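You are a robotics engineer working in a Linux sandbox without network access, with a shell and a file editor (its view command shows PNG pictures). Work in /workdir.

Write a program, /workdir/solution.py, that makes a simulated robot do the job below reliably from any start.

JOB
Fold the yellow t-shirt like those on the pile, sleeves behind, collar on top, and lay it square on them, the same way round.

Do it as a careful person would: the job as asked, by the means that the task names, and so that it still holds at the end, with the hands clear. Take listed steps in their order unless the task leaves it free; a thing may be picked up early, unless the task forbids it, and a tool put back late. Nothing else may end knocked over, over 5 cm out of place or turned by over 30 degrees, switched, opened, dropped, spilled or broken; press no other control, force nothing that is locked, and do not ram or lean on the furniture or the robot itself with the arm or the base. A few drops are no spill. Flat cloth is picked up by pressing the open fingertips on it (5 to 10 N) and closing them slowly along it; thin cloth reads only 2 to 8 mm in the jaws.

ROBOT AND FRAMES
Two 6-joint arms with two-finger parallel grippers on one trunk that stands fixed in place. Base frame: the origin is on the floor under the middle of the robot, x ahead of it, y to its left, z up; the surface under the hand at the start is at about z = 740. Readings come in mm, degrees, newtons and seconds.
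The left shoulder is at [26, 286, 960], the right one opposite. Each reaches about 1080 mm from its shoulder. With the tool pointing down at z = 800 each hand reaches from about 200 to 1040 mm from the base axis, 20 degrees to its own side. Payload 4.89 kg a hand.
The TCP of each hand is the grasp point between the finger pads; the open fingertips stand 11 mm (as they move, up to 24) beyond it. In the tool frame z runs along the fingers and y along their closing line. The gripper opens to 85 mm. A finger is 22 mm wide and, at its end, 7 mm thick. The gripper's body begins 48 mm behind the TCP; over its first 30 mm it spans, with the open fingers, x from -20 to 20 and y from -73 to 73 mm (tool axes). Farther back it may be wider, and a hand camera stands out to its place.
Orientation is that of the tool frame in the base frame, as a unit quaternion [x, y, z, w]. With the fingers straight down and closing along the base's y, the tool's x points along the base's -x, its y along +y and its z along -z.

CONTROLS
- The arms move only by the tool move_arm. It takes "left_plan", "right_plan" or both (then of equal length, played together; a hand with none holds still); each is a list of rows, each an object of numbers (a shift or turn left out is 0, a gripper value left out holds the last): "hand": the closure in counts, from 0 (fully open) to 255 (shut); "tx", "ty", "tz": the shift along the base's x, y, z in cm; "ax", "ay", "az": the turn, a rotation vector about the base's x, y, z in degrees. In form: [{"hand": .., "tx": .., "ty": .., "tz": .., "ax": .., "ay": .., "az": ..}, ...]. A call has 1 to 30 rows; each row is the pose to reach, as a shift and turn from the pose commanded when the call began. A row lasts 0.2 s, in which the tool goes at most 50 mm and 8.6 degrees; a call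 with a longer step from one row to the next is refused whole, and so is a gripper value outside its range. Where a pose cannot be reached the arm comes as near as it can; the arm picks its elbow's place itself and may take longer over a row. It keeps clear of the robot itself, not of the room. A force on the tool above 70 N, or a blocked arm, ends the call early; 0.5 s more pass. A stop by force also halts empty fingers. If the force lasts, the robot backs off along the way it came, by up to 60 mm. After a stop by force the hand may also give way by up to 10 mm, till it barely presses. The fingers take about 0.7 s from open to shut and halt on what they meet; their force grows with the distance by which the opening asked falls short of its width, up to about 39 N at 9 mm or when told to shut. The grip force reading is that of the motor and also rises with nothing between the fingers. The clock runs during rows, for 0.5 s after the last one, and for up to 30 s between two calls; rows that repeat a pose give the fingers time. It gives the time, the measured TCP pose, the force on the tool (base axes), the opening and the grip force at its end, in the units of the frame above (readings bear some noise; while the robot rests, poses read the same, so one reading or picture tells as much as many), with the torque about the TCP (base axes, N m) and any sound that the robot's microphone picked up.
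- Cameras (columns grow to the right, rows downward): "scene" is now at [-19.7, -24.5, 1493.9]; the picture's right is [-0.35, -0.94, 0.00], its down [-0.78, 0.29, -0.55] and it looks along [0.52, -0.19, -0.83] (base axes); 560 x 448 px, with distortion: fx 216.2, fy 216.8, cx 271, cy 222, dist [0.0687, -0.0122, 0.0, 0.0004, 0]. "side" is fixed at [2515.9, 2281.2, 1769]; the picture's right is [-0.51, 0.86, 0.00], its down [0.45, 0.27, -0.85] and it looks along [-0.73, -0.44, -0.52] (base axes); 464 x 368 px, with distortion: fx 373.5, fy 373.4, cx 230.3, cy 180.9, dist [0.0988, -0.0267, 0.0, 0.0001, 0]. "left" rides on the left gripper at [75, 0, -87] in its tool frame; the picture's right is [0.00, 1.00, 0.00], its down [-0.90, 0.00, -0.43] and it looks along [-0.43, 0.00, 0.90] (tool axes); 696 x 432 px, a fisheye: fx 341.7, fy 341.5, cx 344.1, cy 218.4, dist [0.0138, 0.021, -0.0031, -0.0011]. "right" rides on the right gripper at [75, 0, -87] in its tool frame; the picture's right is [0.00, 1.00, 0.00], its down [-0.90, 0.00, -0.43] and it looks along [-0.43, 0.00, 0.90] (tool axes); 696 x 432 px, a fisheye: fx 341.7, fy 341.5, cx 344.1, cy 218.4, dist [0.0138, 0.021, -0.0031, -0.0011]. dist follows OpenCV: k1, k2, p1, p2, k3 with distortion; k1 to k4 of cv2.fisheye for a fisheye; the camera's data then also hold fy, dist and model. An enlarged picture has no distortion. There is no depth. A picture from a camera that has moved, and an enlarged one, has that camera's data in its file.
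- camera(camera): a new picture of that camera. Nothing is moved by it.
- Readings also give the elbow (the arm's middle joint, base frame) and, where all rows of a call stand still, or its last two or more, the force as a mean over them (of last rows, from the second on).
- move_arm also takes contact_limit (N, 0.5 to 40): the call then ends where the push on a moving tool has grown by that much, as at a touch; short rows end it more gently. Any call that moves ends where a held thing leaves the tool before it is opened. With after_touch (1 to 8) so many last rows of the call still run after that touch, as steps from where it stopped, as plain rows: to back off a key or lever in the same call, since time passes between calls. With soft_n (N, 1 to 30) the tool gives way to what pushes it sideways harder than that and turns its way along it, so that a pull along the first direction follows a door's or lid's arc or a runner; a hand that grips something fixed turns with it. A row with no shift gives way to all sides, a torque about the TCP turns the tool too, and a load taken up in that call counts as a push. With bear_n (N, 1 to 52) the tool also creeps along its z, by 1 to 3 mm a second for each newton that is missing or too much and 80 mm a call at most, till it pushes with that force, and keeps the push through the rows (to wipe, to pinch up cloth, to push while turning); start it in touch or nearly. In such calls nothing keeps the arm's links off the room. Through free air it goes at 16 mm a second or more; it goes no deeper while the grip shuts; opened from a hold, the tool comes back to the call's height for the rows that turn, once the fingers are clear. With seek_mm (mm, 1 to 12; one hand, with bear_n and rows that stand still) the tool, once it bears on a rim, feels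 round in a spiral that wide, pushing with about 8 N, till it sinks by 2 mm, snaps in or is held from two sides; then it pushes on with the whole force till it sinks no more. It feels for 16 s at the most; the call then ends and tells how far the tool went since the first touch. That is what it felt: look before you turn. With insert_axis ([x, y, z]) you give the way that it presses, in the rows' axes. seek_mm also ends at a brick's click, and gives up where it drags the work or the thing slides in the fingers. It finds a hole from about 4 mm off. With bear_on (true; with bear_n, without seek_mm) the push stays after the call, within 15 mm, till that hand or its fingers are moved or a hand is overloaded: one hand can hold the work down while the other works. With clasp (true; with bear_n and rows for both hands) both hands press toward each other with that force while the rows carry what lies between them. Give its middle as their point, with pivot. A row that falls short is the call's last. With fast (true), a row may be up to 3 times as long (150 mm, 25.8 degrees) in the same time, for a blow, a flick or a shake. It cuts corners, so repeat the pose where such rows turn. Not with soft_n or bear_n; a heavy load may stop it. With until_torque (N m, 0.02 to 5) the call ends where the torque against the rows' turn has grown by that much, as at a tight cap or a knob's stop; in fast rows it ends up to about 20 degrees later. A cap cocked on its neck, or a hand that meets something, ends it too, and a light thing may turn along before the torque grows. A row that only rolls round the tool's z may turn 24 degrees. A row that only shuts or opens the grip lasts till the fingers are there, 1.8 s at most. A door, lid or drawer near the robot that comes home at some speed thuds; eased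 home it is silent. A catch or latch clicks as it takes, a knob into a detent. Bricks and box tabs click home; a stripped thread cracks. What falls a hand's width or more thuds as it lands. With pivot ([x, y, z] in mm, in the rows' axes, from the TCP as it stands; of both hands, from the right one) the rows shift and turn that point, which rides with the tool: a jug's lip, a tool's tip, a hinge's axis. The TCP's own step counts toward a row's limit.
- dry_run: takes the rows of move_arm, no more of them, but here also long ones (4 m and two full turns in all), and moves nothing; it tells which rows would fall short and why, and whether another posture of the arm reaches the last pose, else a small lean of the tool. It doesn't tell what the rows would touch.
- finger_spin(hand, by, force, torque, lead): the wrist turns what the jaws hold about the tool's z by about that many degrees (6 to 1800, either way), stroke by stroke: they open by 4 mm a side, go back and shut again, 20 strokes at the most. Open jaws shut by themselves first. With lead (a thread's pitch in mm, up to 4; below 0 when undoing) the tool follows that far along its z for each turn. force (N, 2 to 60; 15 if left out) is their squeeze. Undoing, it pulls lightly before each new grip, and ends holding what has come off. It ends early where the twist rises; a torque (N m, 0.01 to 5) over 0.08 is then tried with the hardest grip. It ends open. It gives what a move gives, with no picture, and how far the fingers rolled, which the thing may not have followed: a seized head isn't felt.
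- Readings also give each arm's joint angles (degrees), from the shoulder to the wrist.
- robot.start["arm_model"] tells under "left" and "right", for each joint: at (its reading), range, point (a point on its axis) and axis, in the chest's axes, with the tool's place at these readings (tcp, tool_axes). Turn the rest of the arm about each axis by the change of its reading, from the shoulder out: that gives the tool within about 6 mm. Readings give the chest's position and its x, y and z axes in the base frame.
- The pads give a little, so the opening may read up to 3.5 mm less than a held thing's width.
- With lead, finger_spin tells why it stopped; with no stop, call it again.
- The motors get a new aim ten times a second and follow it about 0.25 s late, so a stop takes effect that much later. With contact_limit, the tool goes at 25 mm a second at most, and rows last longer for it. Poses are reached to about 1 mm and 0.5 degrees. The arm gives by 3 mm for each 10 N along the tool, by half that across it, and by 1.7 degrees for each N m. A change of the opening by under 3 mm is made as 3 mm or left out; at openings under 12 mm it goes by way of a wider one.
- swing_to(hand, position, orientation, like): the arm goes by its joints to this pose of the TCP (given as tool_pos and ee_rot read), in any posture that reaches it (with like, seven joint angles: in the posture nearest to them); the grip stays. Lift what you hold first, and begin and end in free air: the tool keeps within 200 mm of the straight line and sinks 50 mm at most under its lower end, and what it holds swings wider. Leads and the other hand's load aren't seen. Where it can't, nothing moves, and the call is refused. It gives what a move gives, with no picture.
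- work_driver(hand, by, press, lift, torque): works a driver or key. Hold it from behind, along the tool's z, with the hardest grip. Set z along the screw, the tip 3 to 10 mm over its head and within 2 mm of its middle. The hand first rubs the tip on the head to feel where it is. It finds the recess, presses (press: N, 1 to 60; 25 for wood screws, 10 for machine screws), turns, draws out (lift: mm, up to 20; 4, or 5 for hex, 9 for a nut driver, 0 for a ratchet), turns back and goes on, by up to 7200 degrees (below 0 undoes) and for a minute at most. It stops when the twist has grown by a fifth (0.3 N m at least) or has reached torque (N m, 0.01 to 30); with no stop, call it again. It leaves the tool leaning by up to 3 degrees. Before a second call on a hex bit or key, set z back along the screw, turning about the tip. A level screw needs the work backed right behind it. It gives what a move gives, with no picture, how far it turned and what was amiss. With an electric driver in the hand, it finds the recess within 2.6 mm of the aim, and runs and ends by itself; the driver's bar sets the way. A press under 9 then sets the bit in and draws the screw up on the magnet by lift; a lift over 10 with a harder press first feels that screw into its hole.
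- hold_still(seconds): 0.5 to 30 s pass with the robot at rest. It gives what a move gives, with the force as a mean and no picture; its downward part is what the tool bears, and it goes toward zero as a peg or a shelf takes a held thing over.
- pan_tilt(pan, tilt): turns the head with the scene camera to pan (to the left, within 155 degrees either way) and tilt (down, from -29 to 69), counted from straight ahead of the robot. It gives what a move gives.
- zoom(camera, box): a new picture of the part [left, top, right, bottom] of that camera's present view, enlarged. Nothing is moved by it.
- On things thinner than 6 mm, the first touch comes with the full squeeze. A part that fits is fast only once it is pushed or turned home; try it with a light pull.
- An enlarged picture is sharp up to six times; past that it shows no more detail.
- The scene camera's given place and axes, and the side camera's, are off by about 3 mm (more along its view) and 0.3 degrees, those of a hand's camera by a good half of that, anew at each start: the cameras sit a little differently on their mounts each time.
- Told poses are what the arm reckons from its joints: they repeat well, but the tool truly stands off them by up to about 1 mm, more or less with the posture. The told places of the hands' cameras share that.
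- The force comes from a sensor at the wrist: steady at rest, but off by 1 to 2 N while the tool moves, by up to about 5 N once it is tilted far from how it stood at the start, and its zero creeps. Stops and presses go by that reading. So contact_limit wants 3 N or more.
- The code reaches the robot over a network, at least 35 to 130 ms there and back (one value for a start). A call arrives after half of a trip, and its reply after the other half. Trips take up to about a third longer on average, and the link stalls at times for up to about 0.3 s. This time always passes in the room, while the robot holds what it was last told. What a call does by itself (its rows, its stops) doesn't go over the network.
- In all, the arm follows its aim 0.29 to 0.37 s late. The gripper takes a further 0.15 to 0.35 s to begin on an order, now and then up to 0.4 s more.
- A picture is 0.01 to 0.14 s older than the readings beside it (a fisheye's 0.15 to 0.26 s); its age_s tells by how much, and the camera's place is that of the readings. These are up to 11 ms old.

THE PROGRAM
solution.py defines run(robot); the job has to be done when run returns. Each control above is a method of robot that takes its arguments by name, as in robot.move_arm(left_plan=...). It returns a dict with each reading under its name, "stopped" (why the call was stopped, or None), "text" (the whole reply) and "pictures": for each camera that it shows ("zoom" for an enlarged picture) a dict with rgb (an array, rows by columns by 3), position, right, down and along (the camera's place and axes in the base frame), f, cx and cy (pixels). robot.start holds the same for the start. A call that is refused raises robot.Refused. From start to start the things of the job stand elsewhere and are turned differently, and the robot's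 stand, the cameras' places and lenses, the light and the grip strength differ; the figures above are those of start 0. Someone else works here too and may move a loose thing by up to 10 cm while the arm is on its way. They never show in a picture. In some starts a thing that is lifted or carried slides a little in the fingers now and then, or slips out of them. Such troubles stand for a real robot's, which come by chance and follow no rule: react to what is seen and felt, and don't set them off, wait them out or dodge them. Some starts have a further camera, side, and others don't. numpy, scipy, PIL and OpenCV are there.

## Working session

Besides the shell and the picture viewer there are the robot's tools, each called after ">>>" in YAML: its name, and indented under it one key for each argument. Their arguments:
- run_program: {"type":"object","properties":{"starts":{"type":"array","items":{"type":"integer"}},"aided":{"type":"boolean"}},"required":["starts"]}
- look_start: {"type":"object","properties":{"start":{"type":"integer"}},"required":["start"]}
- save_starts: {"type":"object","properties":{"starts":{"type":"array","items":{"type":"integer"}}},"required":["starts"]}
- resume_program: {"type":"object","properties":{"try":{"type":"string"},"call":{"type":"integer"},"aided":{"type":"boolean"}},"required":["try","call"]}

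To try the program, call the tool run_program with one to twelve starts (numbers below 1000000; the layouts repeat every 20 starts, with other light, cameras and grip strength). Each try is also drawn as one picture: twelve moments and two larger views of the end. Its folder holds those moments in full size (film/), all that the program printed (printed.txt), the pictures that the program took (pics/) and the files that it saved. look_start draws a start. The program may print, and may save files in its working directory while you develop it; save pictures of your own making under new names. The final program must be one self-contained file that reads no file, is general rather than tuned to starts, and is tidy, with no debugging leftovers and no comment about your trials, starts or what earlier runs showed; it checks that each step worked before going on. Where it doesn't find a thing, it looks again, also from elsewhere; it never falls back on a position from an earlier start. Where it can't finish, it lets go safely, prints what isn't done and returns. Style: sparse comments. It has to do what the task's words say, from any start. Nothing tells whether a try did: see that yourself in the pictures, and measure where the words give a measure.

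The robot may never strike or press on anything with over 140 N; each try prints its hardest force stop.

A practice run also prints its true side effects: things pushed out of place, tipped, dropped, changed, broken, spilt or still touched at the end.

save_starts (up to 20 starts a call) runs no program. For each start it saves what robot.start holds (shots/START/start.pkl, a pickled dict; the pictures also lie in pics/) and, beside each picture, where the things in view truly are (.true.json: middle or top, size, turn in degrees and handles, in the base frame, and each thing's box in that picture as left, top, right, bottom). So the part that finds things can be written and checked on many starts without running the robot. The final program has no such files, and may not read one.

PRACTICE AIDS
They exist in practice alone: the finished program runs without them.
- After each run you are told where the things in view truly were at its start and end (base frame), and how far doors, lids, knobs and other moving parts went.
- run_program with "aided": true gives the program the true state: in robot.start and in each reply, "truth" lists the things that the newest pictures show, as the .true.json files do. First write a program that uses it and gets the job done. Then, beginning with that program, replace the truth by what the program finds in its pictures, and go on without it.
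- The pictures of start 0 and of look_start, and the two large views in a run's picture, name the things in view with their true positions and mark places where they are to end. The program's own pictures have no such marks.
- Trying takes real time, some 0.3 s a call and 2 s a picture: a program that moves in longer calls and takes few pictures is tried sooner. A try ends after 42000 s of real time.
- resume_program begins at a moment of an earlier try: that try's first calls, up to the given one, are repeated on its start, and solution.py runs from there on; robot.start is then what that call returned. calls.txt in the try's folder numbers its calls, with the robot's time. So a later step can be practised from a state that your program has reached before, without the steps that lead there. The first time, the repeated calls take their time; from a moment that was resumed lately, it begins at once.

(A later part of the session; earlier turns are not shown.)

```bash
cd /workdir && ls && cat core.py
```

```text
arm.py
core.py
dev.py
e1.py
e2.py
e3.py
e4.py
fake.py
ids.py
job.py
lib.py
mont.py
pics
runs
shots
solution.py
start0
t1.py
t2.py
v
var.py
import cv2
import numpy as np
from scipy.spatial import cKDTree
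from scipy.spatial.transform import Rotation as Rot

HANDS = ("left", "right")
TABLE = 740.0
TIP = 24.0  # fingertips beyond the TCP, jaws nearly shut
Z = np.array([0.0, 0.0, 1.0])
DOWN = Rot.from_quat([0, 1, 0, 0])
PARK = {"left": np.array([600.0, 330.0, 1010.0]), "right": np.array([600.0, -330.0, 1010.0])}


class Trouble(Exception):
    pass


# ---------------------------------------------------------------- geometry

def unit(v):
    return np.asarray(v, float) / np.linalg.norm(v)


def turn(axis, degrees):
    return Rot.from_rotvec(unit(axis) * degrees, degrees=True)


def heading(v):
    return np.degrees(np.arctan2(v[1], v[0]))


def upright(closing, like):
    """Fingers down, closing along `closing`, the tool's y on the side of `like`."""
    y = unit(closing) * np.sign(np.dot(closing, like))
    return Rot.from_matrix(np.column_stack([np.cross(y, -Z), y, -Z]))


def pose(tip, rot, width):
    return np.asarray(tip, float) - rot.apply([0, 0, TIP]), rot, width


class Frame:
    """Axes on the table: u at `angle` from the base's x, v to the left of it."""

    def __init__(self, origin, angle):
        self.origin = np.array([origin[0], origin[1], TABLE])
        self.angle = angle
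        self.u = turn(Z, angle).apply([1, 0, 0])
        self.v = np.cross(Z, self.u)

    def at(self, u, v, height=0.0):
        return self.origin + u * self.u + v * self.v + height * Z

    def local(self, points):
        return (np.asarray(points)[..., :2] - self.origin[:2]) @ np.array([self.u[:2], self.v[:2]]).T

    def world(self, uv):
        return self.origin[:2] + np.asarray(uv) @ np.array([self.u[:2], self.v[:2]])


# ---------------------------------------------------------------- pictures

def project(pic, points):
    d = np.asarray(points, float) - pic["position"]
    x, y, z = d @ pic["right"], d @ pic["down"], d @ pic["along"]
    k = pic.get("dist")
    if pic.get("model") == "fisheye":
        r = np.hypot(x, y) + 1e-9
        t = np.arctan2(r, z)
        g = t * (1 + k[0] * t**2 + k[1] * t**4 + k[2] * t**6 + k[3] * t**8) / r
        a, b, seen = x * g, y * g, t < 1.05
    else:
        a, b = x / np.maximum(z, 1), y / np.maximum(z, 1)
        r2 = a * a + b * b
        seen = (z > 1) & (r2 < 3.2)
        if k is not None and len(k) == 5:
            g = 1 + k[0] * r2 + k[1] * r2**2 + k[4] * r2**3
            a, b = (a * g + 2 * k[2] * a * b + k[3] * (r2 + 2 * a * a),
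                    b * g + 2 * k[3] * a * b + k[2] * (r2 + 2 * b * b))
    return (np.where(seen, pic["cx"] + pic["f"] * a, -1e4),
            np.where(seen, pic["cy"] + pic.get("fy", pic["f"]) * b, -1e4))


class Plan:
    """A picture redrawn as seen from above on the level z, at 1 mm a pixel."""

    def __init__(self, pic, z, low, high):
        self.low = np.floor(low[:2])
        x, y = np.meshgrid(np.arange(self.low[0], high[0]), np.arange(self.low[1], high[1]))
        col, row = project(pic, np.stack([x, y, np.full_like(x, z)], -1))
        self.rgb = cv2.remap(cv2.GaussianBlur(np.ascontiguousarray(pic["rgb"]), (0, 0), 0.7),
                             col.astype(np.float32), row.astype(np.float32), cv2.INTER_LINEAR)

    def colour(self, name):
        r, g, b = cv2.split(self.rgb.astype(np.float32))
        if name == "yellow":
            return (r > 45) & (b < 0.62 * r) & (g > 0.52 * r) & (g < 1.06 * r)
        return (r > 45) & (g < 0.68 * r) & (b < 0.68 * r) & (g < 1.45 * b + 8)

    def outline(self, name, least):
        mask = cv2.morphologyEx(self.colour(name).astype(np.uint8), cv2.MORPH_OPEN, np.ones((3, 3)))
        mask = cv2.morphologyEx(mask, cv2.MORPH_CLOSE, np.ones((5, 5)))
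        found = cv2.findContours(mask, cv2.RETR_EXTERNAL, cv2.CHAIN_APPROX_NONE)[0]
        best = max(found, key=cv2.contourArea, default=None)
        if best is None or cv2.contourArea(best) < least:
            return None
        return best[:, 0] + self.low


def area(outline):
    return cv2.contourArea(outline.astype(np.float32))


def centroid(outline):
    m = cv2.moments(outline.astype(np.float32))
    return np.array([m["m10"], m["m01"]]) / m["m00"]


def fit_line(along, across):
    """across = slope * along + offset, with stray points left out."""
    keep = np.ones(len(along), bool)
    for _ in range(4):
        slope, offset = np.polyfit(along[keep], across[keep], 1)
        miss = np.abs(across - slope * along - offset)
        keep = miss < max(1.5, 2.5 * np.median(miss))
    return slope, offset


def register(model, outline, frame):
    """Moves `frame` so that its points `model` lie on the outline; also gives the share that fits."""
    tree = cKDTree(outline)
    for reach in np.geomspace(80, 5, 40):
        dist, near = tree.query(frame.world(model))
        use = dist < max(reach, np.percentile(dist, 40))
        a, b = model[use], outline[near[use]]
        h = (a - a.mean(0)).T @ (b - b.mean(0))
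        angle = np.degrees(np.arctan2(h[0, 1] - h[1, 0], h[0, 0] + h[1, 1]))
        frame = Frame(b.mean(0) - Frame((0, 0), angle).world(a.mean(0)), angle)
    return frame, np.mean(tree.query(frame.world(model))[0] < 5)


class Shirt:
    """The shape of the shirt lying open: u runs from the collar's tips to the hem."""

    def __init__(self, outline):
        middle, tree = centroid(outline), cKDTree(outline)

        def lopsided(angle):
            f = Frame(middle, angle)
            return np.mean(tree.query(f.world(f.local(outline[::4]) * [1, -1]))[0])

        angle = min(np.arange(-90, 90, 2.0), key=lopsided)
        angle = min(angle + np.arange(-2, 2, 0.1), key=lopsided)
        self.lopsided = lopsided(angle)
        uv = Frame(middle, angle).local(outline)
        if uv[np.argmax(np.abs(uv[:, 1])), 0] > 0:
            angle, uv = angle + 180, -uv
        self.frame = Frame(Frame(middle, angle).at(uv[:, 0].min(), 0), angle)
        self.edge = uv = self.frame.local(outline)
        u, v = uv[:, 0], np.abs(uv[:, 1])
        self.length = np.percentile(u, 90)
        self.half = np.median(v[(u > 0.6 * self.length) & (u < 0.9 * self.length)])
        self.area = area(outline)
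        corners = []
        for side in (1, -1):
            sleeve = uv[side * uv[:, 1] > self.half + 15] * [1, side]
            if len(sleeve) < 20:
                raise Trouble("the sleeves aren't spread out")
            corners.append([sleeve[np.argmax(sleeve @ [-0.25, 1])], sleeve[np.argmax(sleeve @ [1, 0.25])]])
        self.cuff = np.mean(corners, 0)


# ---------------------------------------------------------------- arms

class Arms:
    """Plays paths of (TCP position, orientation, opening) and keeps the last readings."""

    def __init__(self, robot):
        self.robot = robot
        self.state = robot.start

    def note(self, reply):
        if "left_tool_pos" in reply:
            self.state = reply
        return reply

    def pos(self, hand):
        return np.array(self.state[hand + "_tool_pos"], float)

    def rot(self, hand):
        return Rot.from_quat(self.state[hand + "_ee_rot"])

    def tip(self, hand):
        return self.pos(hand) + self.rot(hand).apply([0, 0, TIP])

    def width(self, hand):
        return self.state[hand + "_grip_width"]

    def rows(self, hand, path):
        rows = []
        for p, r, width in path:
            shift = (p - self.pos(hand)) / 10
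            spin = (r * self.rot(hand).inv()).as_rotvec(degrees=True)
            row = dict(zip(("tx", "ty", "tz", "ax", "ay", "az"), np.r_[shift, spin].round(3).tolist()))
            if width is not None:
                row["hand"] = counts(width)
            rows.append(row)
        return rows

    def divide(self, paths, step):
        at = {h: (self.pos(h), self.rot(h)) for h in paths}
        fine = {h: [] for h in paths}
        for i in range(max(map(len, paths.values()))):
            goal = {h: path[min(i, len(path) - 1)] for h, path in paths.items()}
            spin = {h: (goal[h][1] * at[h][1].inv()).as_rotvec(degrees=True) for h in paths}
            n = int(np.ceil(max(max(np.linalg.norm(goal[h][0] - at[h][0]) / step,
                                    np.linalg.norm(spin[h]) / 8.2, 1) for h in paths)))
            for h in paths:
                fine[h] += [(at[h][0] + (goal[h][0] - at[h][0]) * k / n,
                             Rot.from_rotvec(spin[h] * k / n, degrees=True) * at[h][1], goal[h][2])
                            for k in range(1, n + 1)]
            at = goal
        return fine

    def reaches(self, paths):
        reply = self.robot.dry_run(**{h + "_plan": self.rows(h, path) for h, path in paths.items()})
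        return "every row is in reach" in reply["text"]

    def play(self, paths, step=46):
        fine = self.divide(paths, step)
        for i in range(0, max(map(len, fine.values())), 30):
            part = {h: path[i:i + 30] for h, path in fine.items()}
            reply = self.note(self.robot.move_arm(**{h + "_plan": self.rows(h, p) for h, p in part.items()}))
            short = max(np.linalg.norm(self.pos(h) - p[-1][0]) for h, p in part.items())
            if reply["stopped"] or short > 15:
                raise Trouble(f"a move ended {short:.0f} mm short ({reply['stopped']})")

    def bear(self, rows, force):
        self.note(self.robot.move_arm(**{h + "_plan": r for h, r in rows.items()}, bear_n=force))

    def picture(self, camera):
        return self.note(self.robot.camera(camera=camera))["pictures"][camera]


def counts(width):
    return int(round(np.clip(255 * (1 - width / 85), 0, 255)))
```

```bash
cd /workdir && cat job.py var.py dev.py
```

```text
# ---------------------------------------------------------------- the job

class Grip:
    """A pinch at `edge`: the inner finger `bite` inside it, the outer one on the table."""

    def __init__(self, edge, normal, like, bite=28, gap=12, thick=2):
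        self.edge, self.normal = np.array(edge, float), unit(normal)
        self.bite, self.width, self.thick = bite, bite + gap, thick
        self.rot = upright(normal, like)

    @property
    def held(self):
        return self.edge - self.bite * self.normal

    def above(self, height):
        return pose(self.held + self.normal * self.width / 2 + Z * height, self.rot, self.width)


class Job:
    def __init__(self, robot):
        self.robot, self.arms = robot, Arms(robot)
        self.head = None
        self.head_shift = np.zeros(3)

    def park(self, hands=HANDS):
        self.arms.play({h: [(PARK[h], DOWN, None)] for h in hands})

    def view(self, low, high, z):
        box = np.array([[x, y, z] for x in (low[0], high[0]) for y in (low[1], high[1])])
        col, row = project(self.head, box)
        rows, cols = self.head["rgb"].shape[:2]
        box = np.clip([col.min(), row.min(), col.max(), row.max()], 0, [cols, rows, cols, rows])
        pic = dict(self.robot.zoom(camera="scene", box=[int(b) for b in box])["pictures"]["zoom"])
        pic["position"] = pic["position"] + self.head_shift
        dump("view", pic)
        return Plan(pic, z, low, high)

    def shirt_outline(self, height=3):
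        self.head = self.arms.picture("scene")
        rough = Plan(self.head, TABLE + height, (120, -650), (1050, 650)).outline("yellow", 15000)
        return self.view(rough.min(0) - 35, rough.max(0) + 35, TABLE + height).outline("yellow", 15000)

    def hand_view(self, hand, z, low, high):
        pic = dict(self.arms.picture(hand))
        dump(hand, pic)
        pic["rgb"] = pic["rgb"].copy()
        pic["rgb"][int(pic["cy"]) + 28:] = 0
        return Plan(pic, z, low, high)

    def calibrate(self, outline):
        shirt = Shirt(outline)
        f = shirt.frame
        hand = "left" if f.origin[1] > -20 else "right"
        self.arms.play({hand: [(f.at(125, 0, 400), upright(f.v, [0, 1, 0]), None)]})
        plan = self.hand_view(hand, TABLE + 3, outline.min(0) - 40, outline.max(0) + 40)
        seen = plan.outline("yellow", 15000)
        blind = cv2.dilate((plan.rgb.max(2) == 0).astype(np.uint8), np.ones((15, 15)))
        cell = (seen - plan.low).astype(int)
        seen = seen[blind[cell[:, 1], cell[:, 0]] == 0]
        scale, shift, tree = 1.0, np.zeros(2), cKDTree(outline)
        for _ in range(80):
            near = outline[tree.query((seen - shift) / scale)[1]]
            a, b = near - near.mean(0), seen - seen.mean(0)
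            scale = np.sum(a * b) / np.sum(a * a)
            shift = seen.mean(0) - scale * near.mean(0)
        eye = self.head["position"]
        self.head_shift = np.r_[eye[:2] * scale + shift, TABLE + (eye[2] - TABLE) * scale] - eye
        log("cal", scale, self.head_shift)
        self.park([hand])
        return outline * scale + shift

    def edge_offset(self, hand, grip):
        plan = self.hand_view(hand, TABLE + grip.thick, grip.edge - 70, grip.edge + 70)
        mask = plan.colour("yellow")
        toward_camera = grip.rot.apply([1, 0, 0])
        steps = np.arange(-25, 26)
        found = []
        for side in range(-6, 13, 2):
            cell = np.rint((grip.edge + side * toward_camera + np.outer(steps, grip.normal))[:, :2] - plan.low).astype(int)
            on = mask[cell[:, 1], cell[:, 0]]
            if on[:4].all() and not on[-4:].any():
                found.append(steps[on].max())
        return np.median(found) if len(found) > 4 else None

    def pinch(self, grips):
        arms = self.arms
        arms.play({h: [g.above(130), g.above(60)] for h, g in grips.items()})
        for h, g in grips.items():
            off = self.edge_offset(h, g)
            log("offset", h, off)
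            if off is None:
                raise Trouble("edge not found")
            g.edge += off * g.normal
        arms.play({h: [g.above(z + g.thick) for z in (35, 12, 3)] for h, g in grips.items()})
        arms.bear({h: [{"tz": 0.0}] * 3 for h in grips}, 7)
        show(arms, "press")
        rows = {}
        for h, g in grips.items():
            rows[h] = []
            for w in [*np.linspace(g.width, 13, 5)[1:], 0, 0, 0]:
                shift = -g.normal * (g.width - max(w, 4)) / 20
                rows[h].append({"hand": counts(w), "tx": shift[0], "ty": shift[1]})
        arms.bear(rows, 7)
        show(arms, "closed")
        for h in grips:
            dump("closed_" + h, arms.picture(h))
        if min(arms.width(h) for h in grips) < 0.8:
            raise Trouble("a pinch came up empty")

    def fold_path(self, grip, line, out, allow, height, lean, yaw, soft, n):
        reach = (grip.held - line) @ out
        foot = grip.held - reach * out
        axis = np.cross(out, Z)
        path = []
        for t in np.linspace(0, 1, n + 1)[1:]:
            s = 1 - 2 * t
            rise = reach * (np.hypot(1, soft) - np.hypot(s, soft)) + height * min(1, 4 * t)
            tip = foot + out * (reach * s + allow * t) + Z * rise
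            rot = turn(axis, lean * np.clip((t - 0.3) / 0.7, 0, 1)) * turn(Z, yaw * t) * grip.rot
            path.append(pose(tip, rot, 0))
        return path

    def release(self, away, width=16):
        arms = self.arms
        paths = {}
        for h, d in away.items():
            p, r = arms.pos(h), arms.rot(h)
            paths[h] = [(p + Z * 2, r, width)] * 2 + [(p + d * s + Z * z, r, width) for s, z in ((6, 4), (14, 8), (22, 20), (28, 55), (28, 100))]
        arms.play(paths)

    def fold_side(self, f, side):
        shirt = self.shirt
        hem_hand, cuff_hand = HANDS[::side]
        out = side * f.v
        along = unit(shirt.cuff[1] - shirt.cuff[0])
        normal = -along[1] * f.u + along[0] * out
        u, v = shirt.cuff[0] + P["s"] * (shirt.cuff[1] - shirt.cuff[0])
        grips = {hem_hand: Grip(f.at(shirt.length - 30, side * shirt.half), out, f.v),
                 cuff_hand: Grip(f.at(u, side * v), normal, f.v)}
        self.pinch(grips)
        line = f.at(0, side * 92)
        paths = {hem_hand: self.fold_path(grips[hem_hand], line, out, 20, 13, P["hemlean"], 0, P["soft"], 14),
                 cuff_hand: self.fold_path(grips[cuff_hand], line, out, 22, P["zend"] + (6 if side > 0 else 0), P["lean"], side * P["yaw"], P["soft"], 14)}
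        if not self.arms.reaches(paths):
            raise Trouble("fold out of reach")
        self.arms.play(paths)
        show(self.arms, "laid")
        for h in grips:
            dump("laid_" + h, self.arms.picture(h))
        self.release({hem_hand: -out * 0.6, cuff_hand: -out})
        self.park()
        show(self.arms, "end")

    def strip_frame(self, outline, f, share=(0.12, 0.9)):
        """Frame on the middle line between the two long edges; also length and width."""
        for _ in range(2):
            u, v = f.local(outline).T
            mid = (u > u.min() + share[0] * np.ptp(u)) & (u < u.min() + share[1] * np.ptp(u))
            left, right = (fit_line(u[k], v[k]) for k in (mid & (v > v.mean()), mid & (v < v.mean())))
            slope, offset = np.mean([left, right], 0)
            f = Frame(f.at(u.min(), offset + slope * u.min()), f.angle + np.degrees(np.arctan(slope)))
        u, v = f.local(outline).T
        width = np.subtract(left, right)
        length = np.median(u[(np.abs(v) < 50) & (u > u.mean())])
        return f, length, (width[1], width[1] + width[0] * length)

    def fold_across(self, f, length):
        mode = P["cross"]
        out = f.u if mode[0] == "h" else -f.u
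        if mode == "h1":
            hand = "left" if f.at(length, 0)[1] > 0 else "right"
            spots = {hand: (length, 0, 28, 2)}
        elif mode == "h2":
            spots = {"left": (length, 64, 32, 6), "right": (length, -64, 32, 6)}
        elif mode == "c1":
            spots = {"left": (16, 0, 28, 2)}
        else:
            spots = {"left": (15, 72, 32, 5), "right": (15, -72, 32, 5)}
        grips = {h: Grip(f.at(u, v), out, f.u * (1 if h == "left" else -1) * (1 if len(spots) == 2 else -1), bite, 12, thick) for h, (u, v, bite, thick) in spots.items()}
        if len(spots) == 2:
            for h, g in grips.items():
                g.rot = turn(f.u, -9 if h == "left" else 9) * g.rot
        self.pinch(grips)
        line = f.at(232, 0)
        paths = {h: self.fold_path(g, line, out, 22, 20, P["crosslean"] if mode[0] == "h" else 10, 0, P["soft"], 20) for h, g in grips.items()}
        if not self.arms.reaches(paths):
            raise Trouble("fold out of reach")
        self.arms.play({h: p[:12] for h, p in paths.items()})
        self.view(f.at(-100, 0) - 200, f.at(length, 0) + 200, TABLE)
        self.arms.play({h: p[12:] for h, p in paths.items()})
        show(self.arms, "laid")
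        self.release({h: -out for h in grips})
        self.park()
        show(self.arms, "end")

    def carry(self, f, length, pile):
        arms = self.arms
        far = P["carry"] == "far"
        fold_held = far == (P["cross"][0] == "h")
        out = f.u if far else -f.u
        grip = Grip(f.at(length if far else (0 if fold_held else 15), 0), out, -f.u, P["bite"], 14, 9)
        self.pinch({"left": grip})
        hang = length - grip.bite - (0 if fold_held else 15)
        way = -pile.u if fold_held else pile.u
        rot = turn(Z, pile.angle - f.angle) * grip.rot
        end = pile.at(0, 0) + way * (114 - grip.bite - (0 if fold_held else 15))
        top = 42
        path = [pose(grip.held - out * hang * t * 0.9 + Z * (hang * t + 25 * min(1, 3 * t)), grip.rot, 0) for t in np.linspace(0, 1, 9)[1:]]
        path.append(pose(grip.held - out * hang * 0.9 + Z * (hang + top + 45), grip.rot, 0))
        arms.play({"left": path})
        show(arms, "hang")
        self.view(f.at(0, 0) - 200, f.at(length, 0) + 400, TABLE)
        start = end - way * (hang - 12)
        arms.play({"left": [pose(start + Z * (hang + top + 45), rot, 0)]}, 30)
        show(arms, "over")
        self.view(pile.at(0, 0) - 200, pile.at(0, 0) + 400, TABLE)
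        axis = np.cross(Z, way)
        path = []
        for t in np.linspace(0, 1, 15):
            path.append(pose(start + (end - start) * t + Z * (top + 22 + (hang - 12) * (1 - t)), turn(axis, (P["droplean"] if fold_held else 20) * t) * rot, 0))
        if not arms.reaches({"left": path}):
            raise Trouble("lay out of reach")
        arms.play({"left": path[:7]})
        self.view(pile.at(0, 0) - 200, pile.at(0, 0) + 300, TABLE)
        arms.play({"left": path[7:]})
        show(arms, "laid")
        dump("laid", arms.picture("left"))
        self.release({"left": way}, 24)

    def work(self):
        self.robot.pan_tilt(pan=0, tilt=52)
        self.park()
        self.shirt = shirt = Shirt(self.calibrate(self.shirt_outline()))
        show(self.arms, "start")
        t = [x for x in self.robot.start["truth"] if "yellow" in x["name"]][0]
        log("shirt", shirt.length, shirt.half, shirt.cuff.round().tolist(), shirt.frame.local(np.array([t["neck"], *t["own_corners"][:2]])).round(1).tolist())
        self.fold_side(shirt.frame, -1)
        outline = self.shirt_outline()
        f, share = register(shirt.edge[shirt.edge[:, 1] > -60][::3], outline, shirt.frame)
        u, v = f.local(outline).T
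        log("after 1", share, f.origin - shirt.frame.origin, f.angle - shirt.frame.angle, [round(v[np.abs(u - k) < 3].min()) for k in (40, 140, 240, 340, 430)])
        self.fold_side(f, 1)
        outline = self.shirt_outline(5)
        g, share = register(shirt.edge[np.abs(shirt.edge[:, 1]) < 60][::3], outline, f)
        u, v = g.local(outline).T
        log("after 2", share, g.origin - f.origin, g.angle - f.angle, [(round(v[np.abs(u - k) < 3].min()), round(v[np.abs(u - k) < 3].max())) for k in (40, 140, 240, 340, 430)])
        f, length, width = self.strip_frame(outline, f)
        log("strip", f.origin, f.angle, length, width)
        self.fold_across(f, length)
        outline = self.shirt_outline(12)
        f, length, width = self.strip_frame(outline, f, (0.2, 0.85))
        log("bundle", f.origin, f.angle, length, width)
        t = [x for x in self.robot.start["truth"] if "folded" in x["name"]][0]
        pile = Frame(t["centre"], t["yaw"] + 90)
        self.carry(f, length, pile)
        self.arms.play({"left": [(pile.at(20, 0, 260), upright(pile.v, [0, 1, 0]), 85)]})
        dump("top", self.arms.picture("left"))
        self.park(["left"])
        self.view(pile.at(0, 0) - 170, pile.at(0, 0) + 170, TABLE + 50)
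        show(self.arms, "final")


def run(robot):
    P.update(VAR[IDS[robot.start["left_tool_pos"][0]]])
    log(P)
    try:
        Job(robot).work()
    except Trouble as e:
        print("trouble:", e)
P=dict(s=0.5,yaw=30,lean=40,hemlean=0,zend=13,soft=0.35,cross='h2',crosslean=35,carry='far',bite=38,droplean=45)
VAR={0:dict(cross='h2',carry='far'),
1:dict(cross='h1',carry='far',yaw=0),
5:dict(cross='h2',carry='near',yaw=57),
6:dict(cross='c2',carry='near',s=0.62),
12:dict(cross='c2',carry='far',zend=25),
13:dict(cross='c1',carry='near',lean=15),
14:dict(cross='c1',carry='far',soft=0.6),
16:dict(cross='h1',carry='near',s=0.4,yaw=0),
17:dict(cross='h2',carry='far',bite=30,s=0.4),
19:dict(cross='h1',carry='far',bite=46,soft=0.15,hemlean=20),
9:dict(cross='h2',carry='far',droplean=65,lean=55),
11:dict(cross='h1',carry='far',bite=30,s=0.62,yaw=0,zend=25)}

import pickle as _pk
_k=[0]
def log(*a):
    with open('log.txt','a') as f: print(*a,file=f)
def dump(tag,pic):
    _k[0]+=1; n=f'{_k[0]:02d}_{tag}'
    _pk.dump(pic,open(n+'.pkl','wb')); cv2.imwrite(n+'.png',pic['rgb'][...,::-1])
def show(A,tag):
    L=A.state
    log(tag,'t',L['clock'],*[f"| {h[0]} {L[h+'_tool_pos']} F{L[h+'_force']} w{L[h+'_grip_width']} g{L[h+'_gripper_force']}" for h in HANDS])
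    for t in L.get('truth',[]):
        if 'yellow' in t['name']: log('   T',t['centre'],t['own_corners'],t['neck'],t['top_z'])
IDS= {537.6: 0, 600.4: 1, 551.2: 2, 522.0: 3, 588.6: 4, 628.7: 5, 671.8: 6, 617.1: 7, 598.3: 8, 521.0: 9, 595.3: 10, 683.9: 11, 688.6: 12, 642.5: 13, 611.3: 14, 594.5: 15, 572.3: 16, 479.7: 17, 577.1: 18, 558.6: 19}
```

```bash
cd /workdir && cat arm.py t2.py mont.py; ls runs v | head -100
```

```text
import numpy as np,pickle
from scipy.spatial.transform import Rotation as Rot
M=pickle.load(open('shots/0/start.pkl','rb'))['arm_model']
J=[0,1,3,4,5,6]; CH=np.array([0,0,960.])
def rod(a,t):
    K=np.array([[0,-a[2],a[1]],[a[2],0,-a[0]],[-a[1],a[0],0]]); return np.eye(3)+np.sin(t)*K+(1-np.cos(t))*K@K
class Arm:
    def __init__(s,h):
        m=M[h]; s.h=h; s.q0=np.radians(np.array(m['at'])[J]); s.P=np.array(m['point'])[J]+CH; s.A=np.array(m['axis'])[J]
        s.A/=np.linalg.norm(s.A,axis=1)[:,None]
        s.tcp=np.array(m['tcp'])+CH; s.R=Rot.from_matrix(np.array(m['tool_axes']).T).as_matrix(); s.rng=np.radians(np.array(m['range'])[J])
    def fk(s,q):
        R=np.eye(3);t=np.zeros(3);P=[];A=[]
        for i in range(6):
            P.append(R@s.P[i]+t);A.append(R@s.A[i]); Q=rod(s.A[i],q[i]-s.q0[i])
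            t=t+R@(s.P[i]-Q@s.P[i]);R=R@Q
        return R@s.tcp+t,R@s.R,np.array(P),np.array(A)
    def ik(s,p,R,q):
        q=q.copy()
        for _ in range(40):
            t,Rt,P,A=s.fk(q); e=np.r_[p-t,300*Rot.from_matrix(R@Rt.T).as_rotvec()]
            if np.linalg.norm(e)<.2: break
            Jm=np.vstack([np.cross(A,t-P).T,300*A.T]); d=np.linalg.solve(Jm.T@Jm+100*np.eye(6),Jm.T@e)
            q=np.clip(q+d*min(1,.3/abs(d).max()),s.rng[:,0],s.rng[:,1])
        return q,np.linalg.norm(e)
    def caps(s,q):
        t,R,P,A=s.fk(q); u=lambda v:v/np.linalg.norm(v)
        n=u(P[4]-P[3]); z=R[:,2]; w=u(P[5]-P[4])
        e2=P[2]+n*131
        return {'sh':(P[0],P[1],62),'upper':(P[1],e2,58),'elbow':(e2+n*20,P[2],60),'fore':(P[2],P[3],44),'w1':(P[3],P[4]+n*20,44),
          'w2':(P[4]-w*20,P[5],44),'w3':(P[5]-z*20,t-z*90,44),'grip':(t-z*60+R[:,1]*45,t-z*60-R[:,1]*45,22),'fing':(t-z*50,t+z*12,18),'cam':(t-z*110+R[:,0]*40,t-z*97+R[:,0]*80,22)}
def seg(a,b,c,d):
    s=np.linspace(0,1,15)[:,None]; P=a+(b-a)*s; v=d-c; k=np.clip((P-c)@v/(v@v),0,1)
    return np.linalg.norm(P-c-k[:,None]*v,axis=1).min()
ARM={h:Arm(h) for h in('left','right')}
def gap(ql,qr):
    A,B=ARM['left'].caps(ql),ARM['right'].caps(qr)
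    return min((seg(*a[:2],*b[:2])-a[2]-b[2],i,j) for i,a in A.items() for j,b in B.items())
def trace(paths,q=None):
    q=q or {h:ARM[h].q0 for h in ARM}; out=[]; q=dict(q)
    for i in range(max(len(p) for p in paths.values())):
        err=0
        for h,p in paths.items():
            p=p[min(i,len(p)-1)]; q[h],e=ARM[h].ik(np.asarray(p[0],float),p[1].as_matrix(),q[h]); err=max(err,e)
        out.append((*gap(q['left'],q['right']),err,min(np.degrees(q[h][2]) for h in q)))
    return out,q
import solution as S, json, numpy as np
from solution import *
from arm import trace,ARM
S.log=lambda *a:None; S.dump=lambda *a:None; S.show=lambda *a:None
class FA(Arms):
    def __init__(s):
        s.state={}; s.q=None; s.rep=[]
        for h in HANDS: s.state.update({h+'_tool_pos':PARK[h],h+'_ee_rot':[0,1,0,0],h+'_grip_width':4})
        _,s.q=trace({h:[(PARK[h],DOWN)] for h in HANDS})
    def play(s,paths,step=46):
        fine=s.divide(paths,step); o,s.q=trace(fine,s.q)
        s.rep.append((round(min(x[0] for x in o)),round(max(x[3] for x in o)),round(min(x[4] for x in o))))
        for h,p in fine.items(): s.state[h+'_tool_pos']=p[-1][0]; s.state[h+'_ee_rot']=p[-1][1].as_quat()
    def reaches(s,p): return True
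    def bear(s,*a): pass
    def picture(s,c): return None
import pickle
sh=Shirt(Plan(pickle.load(open('shots/0/start.pkl','rb'))['pictures']['scene'],743,(150,-650),(1050,650)).outline('yellow',20000))
P0=dict(P)
for i in VAR:
    P.update(P0);P.update(VAR[i])
    T=json.load(open(f'shots/{i}/pics/000_scene.true.json'))['things']; t=[x for x in T if 'yellow' in x['name']][0]; p=[x for x in T if 'folded' in x['name']][0]
    c=np.array(t['own_corners']); f=Frame(t['neck'],heading((c[0]+c[1])/2-t['neck'])); f=Frame(f.at(-17,0),f.angle)
    j=Job.__new__(Job); j.arms=FA(); j.shirt=sh; j.edge_offset=lambda *a:0; j.view=lambda *a:0
    out=[]
    for fn in (lambda:j.fold_side(f,-1),lambda:j.fold_side(f,1),lambda:j.fold_across(f,454),lambda:j.carry(f if P['cross'][0]=='h' else Frame(f.at(228,0),f.angle),232,Frame(p['centre'],p['yaw']+90))):
        j.arms.rep=[]; fn(); r=np.array(j.arms.rep); out.append(f'gap{r[:,0].min()}@{r[:,0].argmin()} err{r[:,1].max()}@{r[:,1].argmax()} el{r[:,2].min()}')
    print(i,P['cross'],P['carry'],' | '.join(out))
import cv2,sys,numpy as np
def mont(files,cols,out,scale=1.0,labels=None):
    ims=[cv2.imread(f) if isinstance(f,str) else f for f in files]
    ims=[cv2.resize(i,None,fx=scale,fy=scale,interpolation=cv2.INTER_AREA) for i in ims]
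    h=max(i.shape[0] for i in ims);w=max(i.shape[1] for i in ims)
    rows=(len(ims)+cols-1)//cols
    M=np.zeros((rows*h,cols*w,3),np.uint8)
    for k,i in enumerate(ims):
        r,c=divmod(k,cols)
        M[r*h:r*h+i.shape[0],c*w:c*w+i.shape[1]]=i
        if labels: cv2.putText(M,str(labels[k]),(c*w+4,r*h+18),0,0.6,(255,0,255),2)
    cv2.imwrite(out,M)
if __name__=='__main__':
    out,cols,scale=sys.argv[1],int(sys.argv[2]),float(sys.argv[3])
    mont(sys.argv[4:],cols,out,scale,[f.split('/')[-1][:-4] for f in sys.argv[4:]])
runs:
002_start10
003_start4
004_start5
005_start18
005_start5
005_start9
006_start0
006_start1
006_start11
006_start12
006_start13
006_start14
006_start16
006_start17
006_start19
006_start5
006_start6
006_start9

v:
a.png
b.png
c.png
```

View /workdir/start0/pics/000_scene.png

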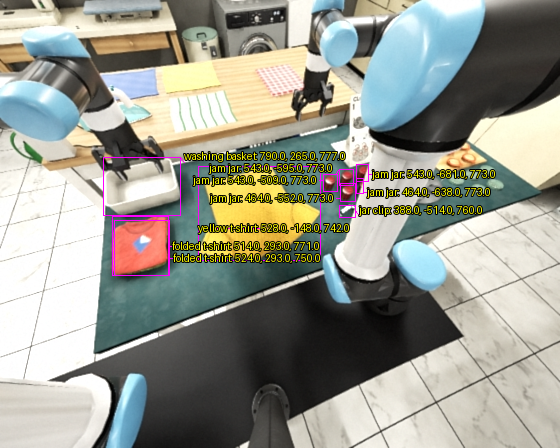

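```bash
cd /workdir && python3 -c "
import pickle,numpy as np
M=pickle.load(open('shots/0/start.pkl','rb'))['arm_model']
for h in M:
    print(h)
    for k,v in M[h].items(): print('  ',k,v)
"; cat shots/0/pics/000_scene.true.json | head -120; ls runs/006_start5 runs/006_start5/*/ | head -60
```

```text
left
   at [14.43, 6.19, 0.0, 96.87, 103.07, 89.98, 14.48]
   range [[-170.0, 170.0], [-95.0, 112.0], [0.0, 0.0], [2.0, 164.0], [-66.0, 273.0], [-170.0, 170.0], [-175.0, 175.0]]
   point [[60.0, 420.0, 0.0], [25.6, 286.3, 0.0], [25.6, 286.3, 0.0], [102.6, 401.8, 422.5], [472.4, 306.7, 333.9], [440.8, 183.7, 333.9], [537.7, 158.7, 233.9]]
   axis [[0.0, 0.0, -1.0], [0.2492, 0.9685, 0.0], [0.0, 0.0, 0.0], [0.2492, 0.9685, 0.0], [-0.2492, -0.9685, 0.0], [0.9685, -0.2492, 0.0002], [-0.0001, 0.0003, 1.0]]
   slides [False, False, False, False, False, False, False]
   tcp [537.7, 158.7, 91.9]
   tool_axes [[-1.0, -0.0009, -0.0001], [-0.0009, 1.0, -0.0003], [0.0001, -0.0003, -1.0]]
right
   at [-13.1, 13.62, 0.0, 89.95, 103.51, 90.01, -13.17]
   range [[-170.0, 170.0], [-95.0, 112.0], [0.0, 0.0], [2.0, 164.0], [-66.0, 273.0], [-170.0, 170.0], [-175.0, 175.0]]
   point [[60.0, -420.0, 0.0], [91.3, -285.6, 0.0], [91.3, -285.6, 0.0], [159.1, -435.9, 413.0], [530.2, -522.2, 321.1], [559.0, -398.6, 321.1], [656.3, -421.2, 221.0]]
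   axis [[0.0, 0.0, 1.0], [0.2267, 0.974, 0.0], [0.0, 0.0, 0.0], [0.2267, 0.974, 0.0], [-0.2267, -0.974, 0.0], [-0.974, 0.2267, 0.0011], [-0.0011, 0.0001, -1.0]]
   slides [False, False, False, False, False, False, False]
   tcp [656.2, -421.2, 78.9]
   tool_axes [[-1.0, -0.0012, 0.0011], [-0.0012, 1.0, 0.0001], [-0.0011, 0.0001, -1.0]]
{"time_s": 0.0, "things": [{"name": "yellow t-shirt", "centre": [528.0, -148.0, 742.0], "corners": [[407.0, 101.0, 743.0], [420.0, -403.0, 743.0], [763.0, -309.0, 742.0], [755.0, 24.0, 742.0]], "top_z": 749.0, "own_corners": [[755.0, 24.0, 742.0], [763.0, -309.0, 742.0], [420.0, -403.0, 743.0], [407.0, 101.0, 743.0]], "lies_open": 1.0, "neck": [325.0, -153.0, 742.0], "box": [198, 166, 320, 260]}, {"name": "jam jar", "centre": [543.0, -509.0, 773.0], "size": [56.0, 56.0, 66.0], "yaw": -90.0, "tilt": 0, "foot_top_z": [740.0, 806.0], "box": [323, 174, 337, 191]}, {"name": "folded t-shirt", "centre": [514.0, 293.0, 771.0], "size": [189.0, 229.0, 21.0], "yaw": -93.0, "tilt": 0, "foot_top_z": [761.0, 782.0], "box": [112, 216, 168, 275]}, {"name": "folded t-shirt", "centre": [524.0, 293.0, 750.0], "size": [189.0, 229.0, 21.0], "yaw": -95.0, "tilt": 0, "foot_top_z": [738.0, 762.0], "box": [114, 220, 169, 275]}, {"name": "jam jar", "centre": [543.0, -595.0, 773.0], "size": [56.0, 56.0, 66.0], "yaw": -90.0, "tilt": 0, "foot_top_z": [740.0, 806.0], "box": [339, 169, 353, 185]}, {"name": "jam jar", "centre": [464.0, -552.0, 773.0], "size": [56.0, 56.0, 66.0], "yaw": -90.0, "tilt": 0, "foot_top_z": [740.0, 806.0], "box": [340, 183, 355, 201]}, {"name": "jam jar", "centre": [543.0, -681.0, 773.0], "size": [56.0, 56.0, 66.0], "yaw": -90.0, "tilt": 0, "foot_top_z": [740.0, 806.0], "box": [356, 164, 368, 181]}, {"name": "jam jar", "centre": [464.0, -638.0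, 773.0], "size": [56.0, 56.0, 66.0], "yaw": -90.0, "tilt": 0, "foot_top_z": [740.0, 806.0], "box": [356, 178, 363, 193]}, {"name": "jar clip", "centre": [388.0, -514.0, 760.0], "size": [64.0, 14.0, 40.0], "yaw": -84.0, "tilt": 0, "foot_top_z": [740.0, 780.0], "box": [339, 205, 355, 217]}, {"name": "washing basket", "centre": [790.0, 265.0, 777.0], "size": [260.0, 200.0, 75.0], "yaw": -88.0, "tilt": 0, "foot_top_z": [740.0, 815.0], "box": [103, 157, 180, 215]}, {"name": "jar clip", "centre": [388.0, -610.0, 760.0], "size": [64.0, 14.0, 40.0], "yaw": -94.0, "tilt": 0, "foot_top_z": [740.0, 780.0]}]}runs/006_start5:
01_above_a.pkl
01_above_a.png
01_above_b.pkl
01_above_b.png
02_closed_a.pkl
02_closed_a.png
02_closed_b.pkl
02_closed_b.png
03_laid_a.pkl
03_laid_a.png
03_laid_b.pkl
03_laid_b.png
04_out_a.pkl
04_out_a.png
04_out_b.pkl
04_out_b.png
05_end_z.pkl
05_end_z.png
06_above_a.pkl
06_above_a.png
06_above_b.pkl
06_above_b.png
07_closed_a.pkl
07_closed_a.png
07_closed_b.pkl
07_closed_b.png
08_laid_a.pkl
08_laid_a.png
08_laid_b.pkl
08_laid_b.png
09_out_a.pkl
09_out_a.png
09_out_b.pkl
09_out_b.png
10_end_z.pkl
10_end_z.png
calls.txt
film
film.png
pics
printed.txt
solution.py

runs/006_start5/film/:
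00_0s.png
01_1s.png
02_1s.png
03_6s.png
04_6s.png
05_14s.png
06_14s.png
07_19s.png
08_19s.png
09_25s.png
10_25s.png
11_29s.png

runs/006_start5/pics/:
000_left.json
```

```bash
cd /workdir && cat core.py dev.py var.py job.py > solution.py && time python3 t2.py; python3 mont.py v/a.png 4 0.7 runs/006_start*/10_end_z.png; ls runs/006_start*/10_end_z.png; nproc
```

```text
0 h2 far gap51@0 err0@0 el24 | gap80@0 err0@0 el46 | gap74@4 err65@4 el52 | gap76@0 err71@6 el75
1 h1 far gap53@0 err0@0 el22 | gap76@0 err0@0 el36 | gap256@2 err0@0 el43 | gap96@0 err408@6 el72
5 h2 near gap61@0 err0@0 el63 | gap77@0 err0@0 el69 | gap76@0 err0@0 el63 | gap171@2 err0@0 el84
6 c2 near gap58@0 err0@0 el73 | gap69@0 err0@0 el74 | gap92@0 err0@0 el69 | gap199@2 err264@6 el56
12 c2 far gap54@0 err0@0 el46 | gap85@0 err0@0 el61 | gap92@0 err0@0 el60 | gap100@2 err0@0 el44
13 c1 near gap56@0 err218@0 el2 | gap85@0 err0@0 el30 | gap37@2 err419@4 el2 | gap56@0 err983@3 el2
14 c1 far gap52@0 err0@0 el45 | gap84@0 err0@0 el63 | gap221@2 err0@0 el51 | gap215@2 err0@0 el57
16 h1 near gap44@0 err0@0 el37 | gap37@0 err0@0 el22 | gap221@2 err0@0 el23 | gap112@2 err0@0 el58
17 h2 far gap66@0 err0@0 el49 | gap75@0 err0@0 el55 | gap76@0 err0@0 el51 | gap182@6 err165@6 el93
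19 h1 far gap62@0 err0@0 el60 | gap78@0 err0@0 el58 | gap156@2 err0@0 el60 | gap132@5 err154@5 el97
9 h2 far gap47@0 err0@0 el36 | gap60@0 err0@0 el43 | gap76@0 err0@0 el35 | gap177@2 err52@6 el76
11 h1 far gap44@0 err0@0 el43 | gap82@0 err0@0 el62 | gap221@2 err0@0 el53 | gap124@0 err411@6 el84
runs/006_start0/10_end_z.png
runs/006_start1/10_end_z.png
runs/006_start11/10_end_z.png
runs/006_start12/10_end_z.png
runs/006_start13/10_end_z.png
runs/006_start14/10_end_z.png
runs/006_start16/10_end_z.png
runs/006_start17/10_end_z.png
runs/006_start19/10_end_z.png
runs/006_start5/10_end_z.png
runs/006_start6/10_end_z.png
runs/006_start9/10_end_z.png
2
real	0m14.236s
user	0m14.138s
sys	0m0.245s
```

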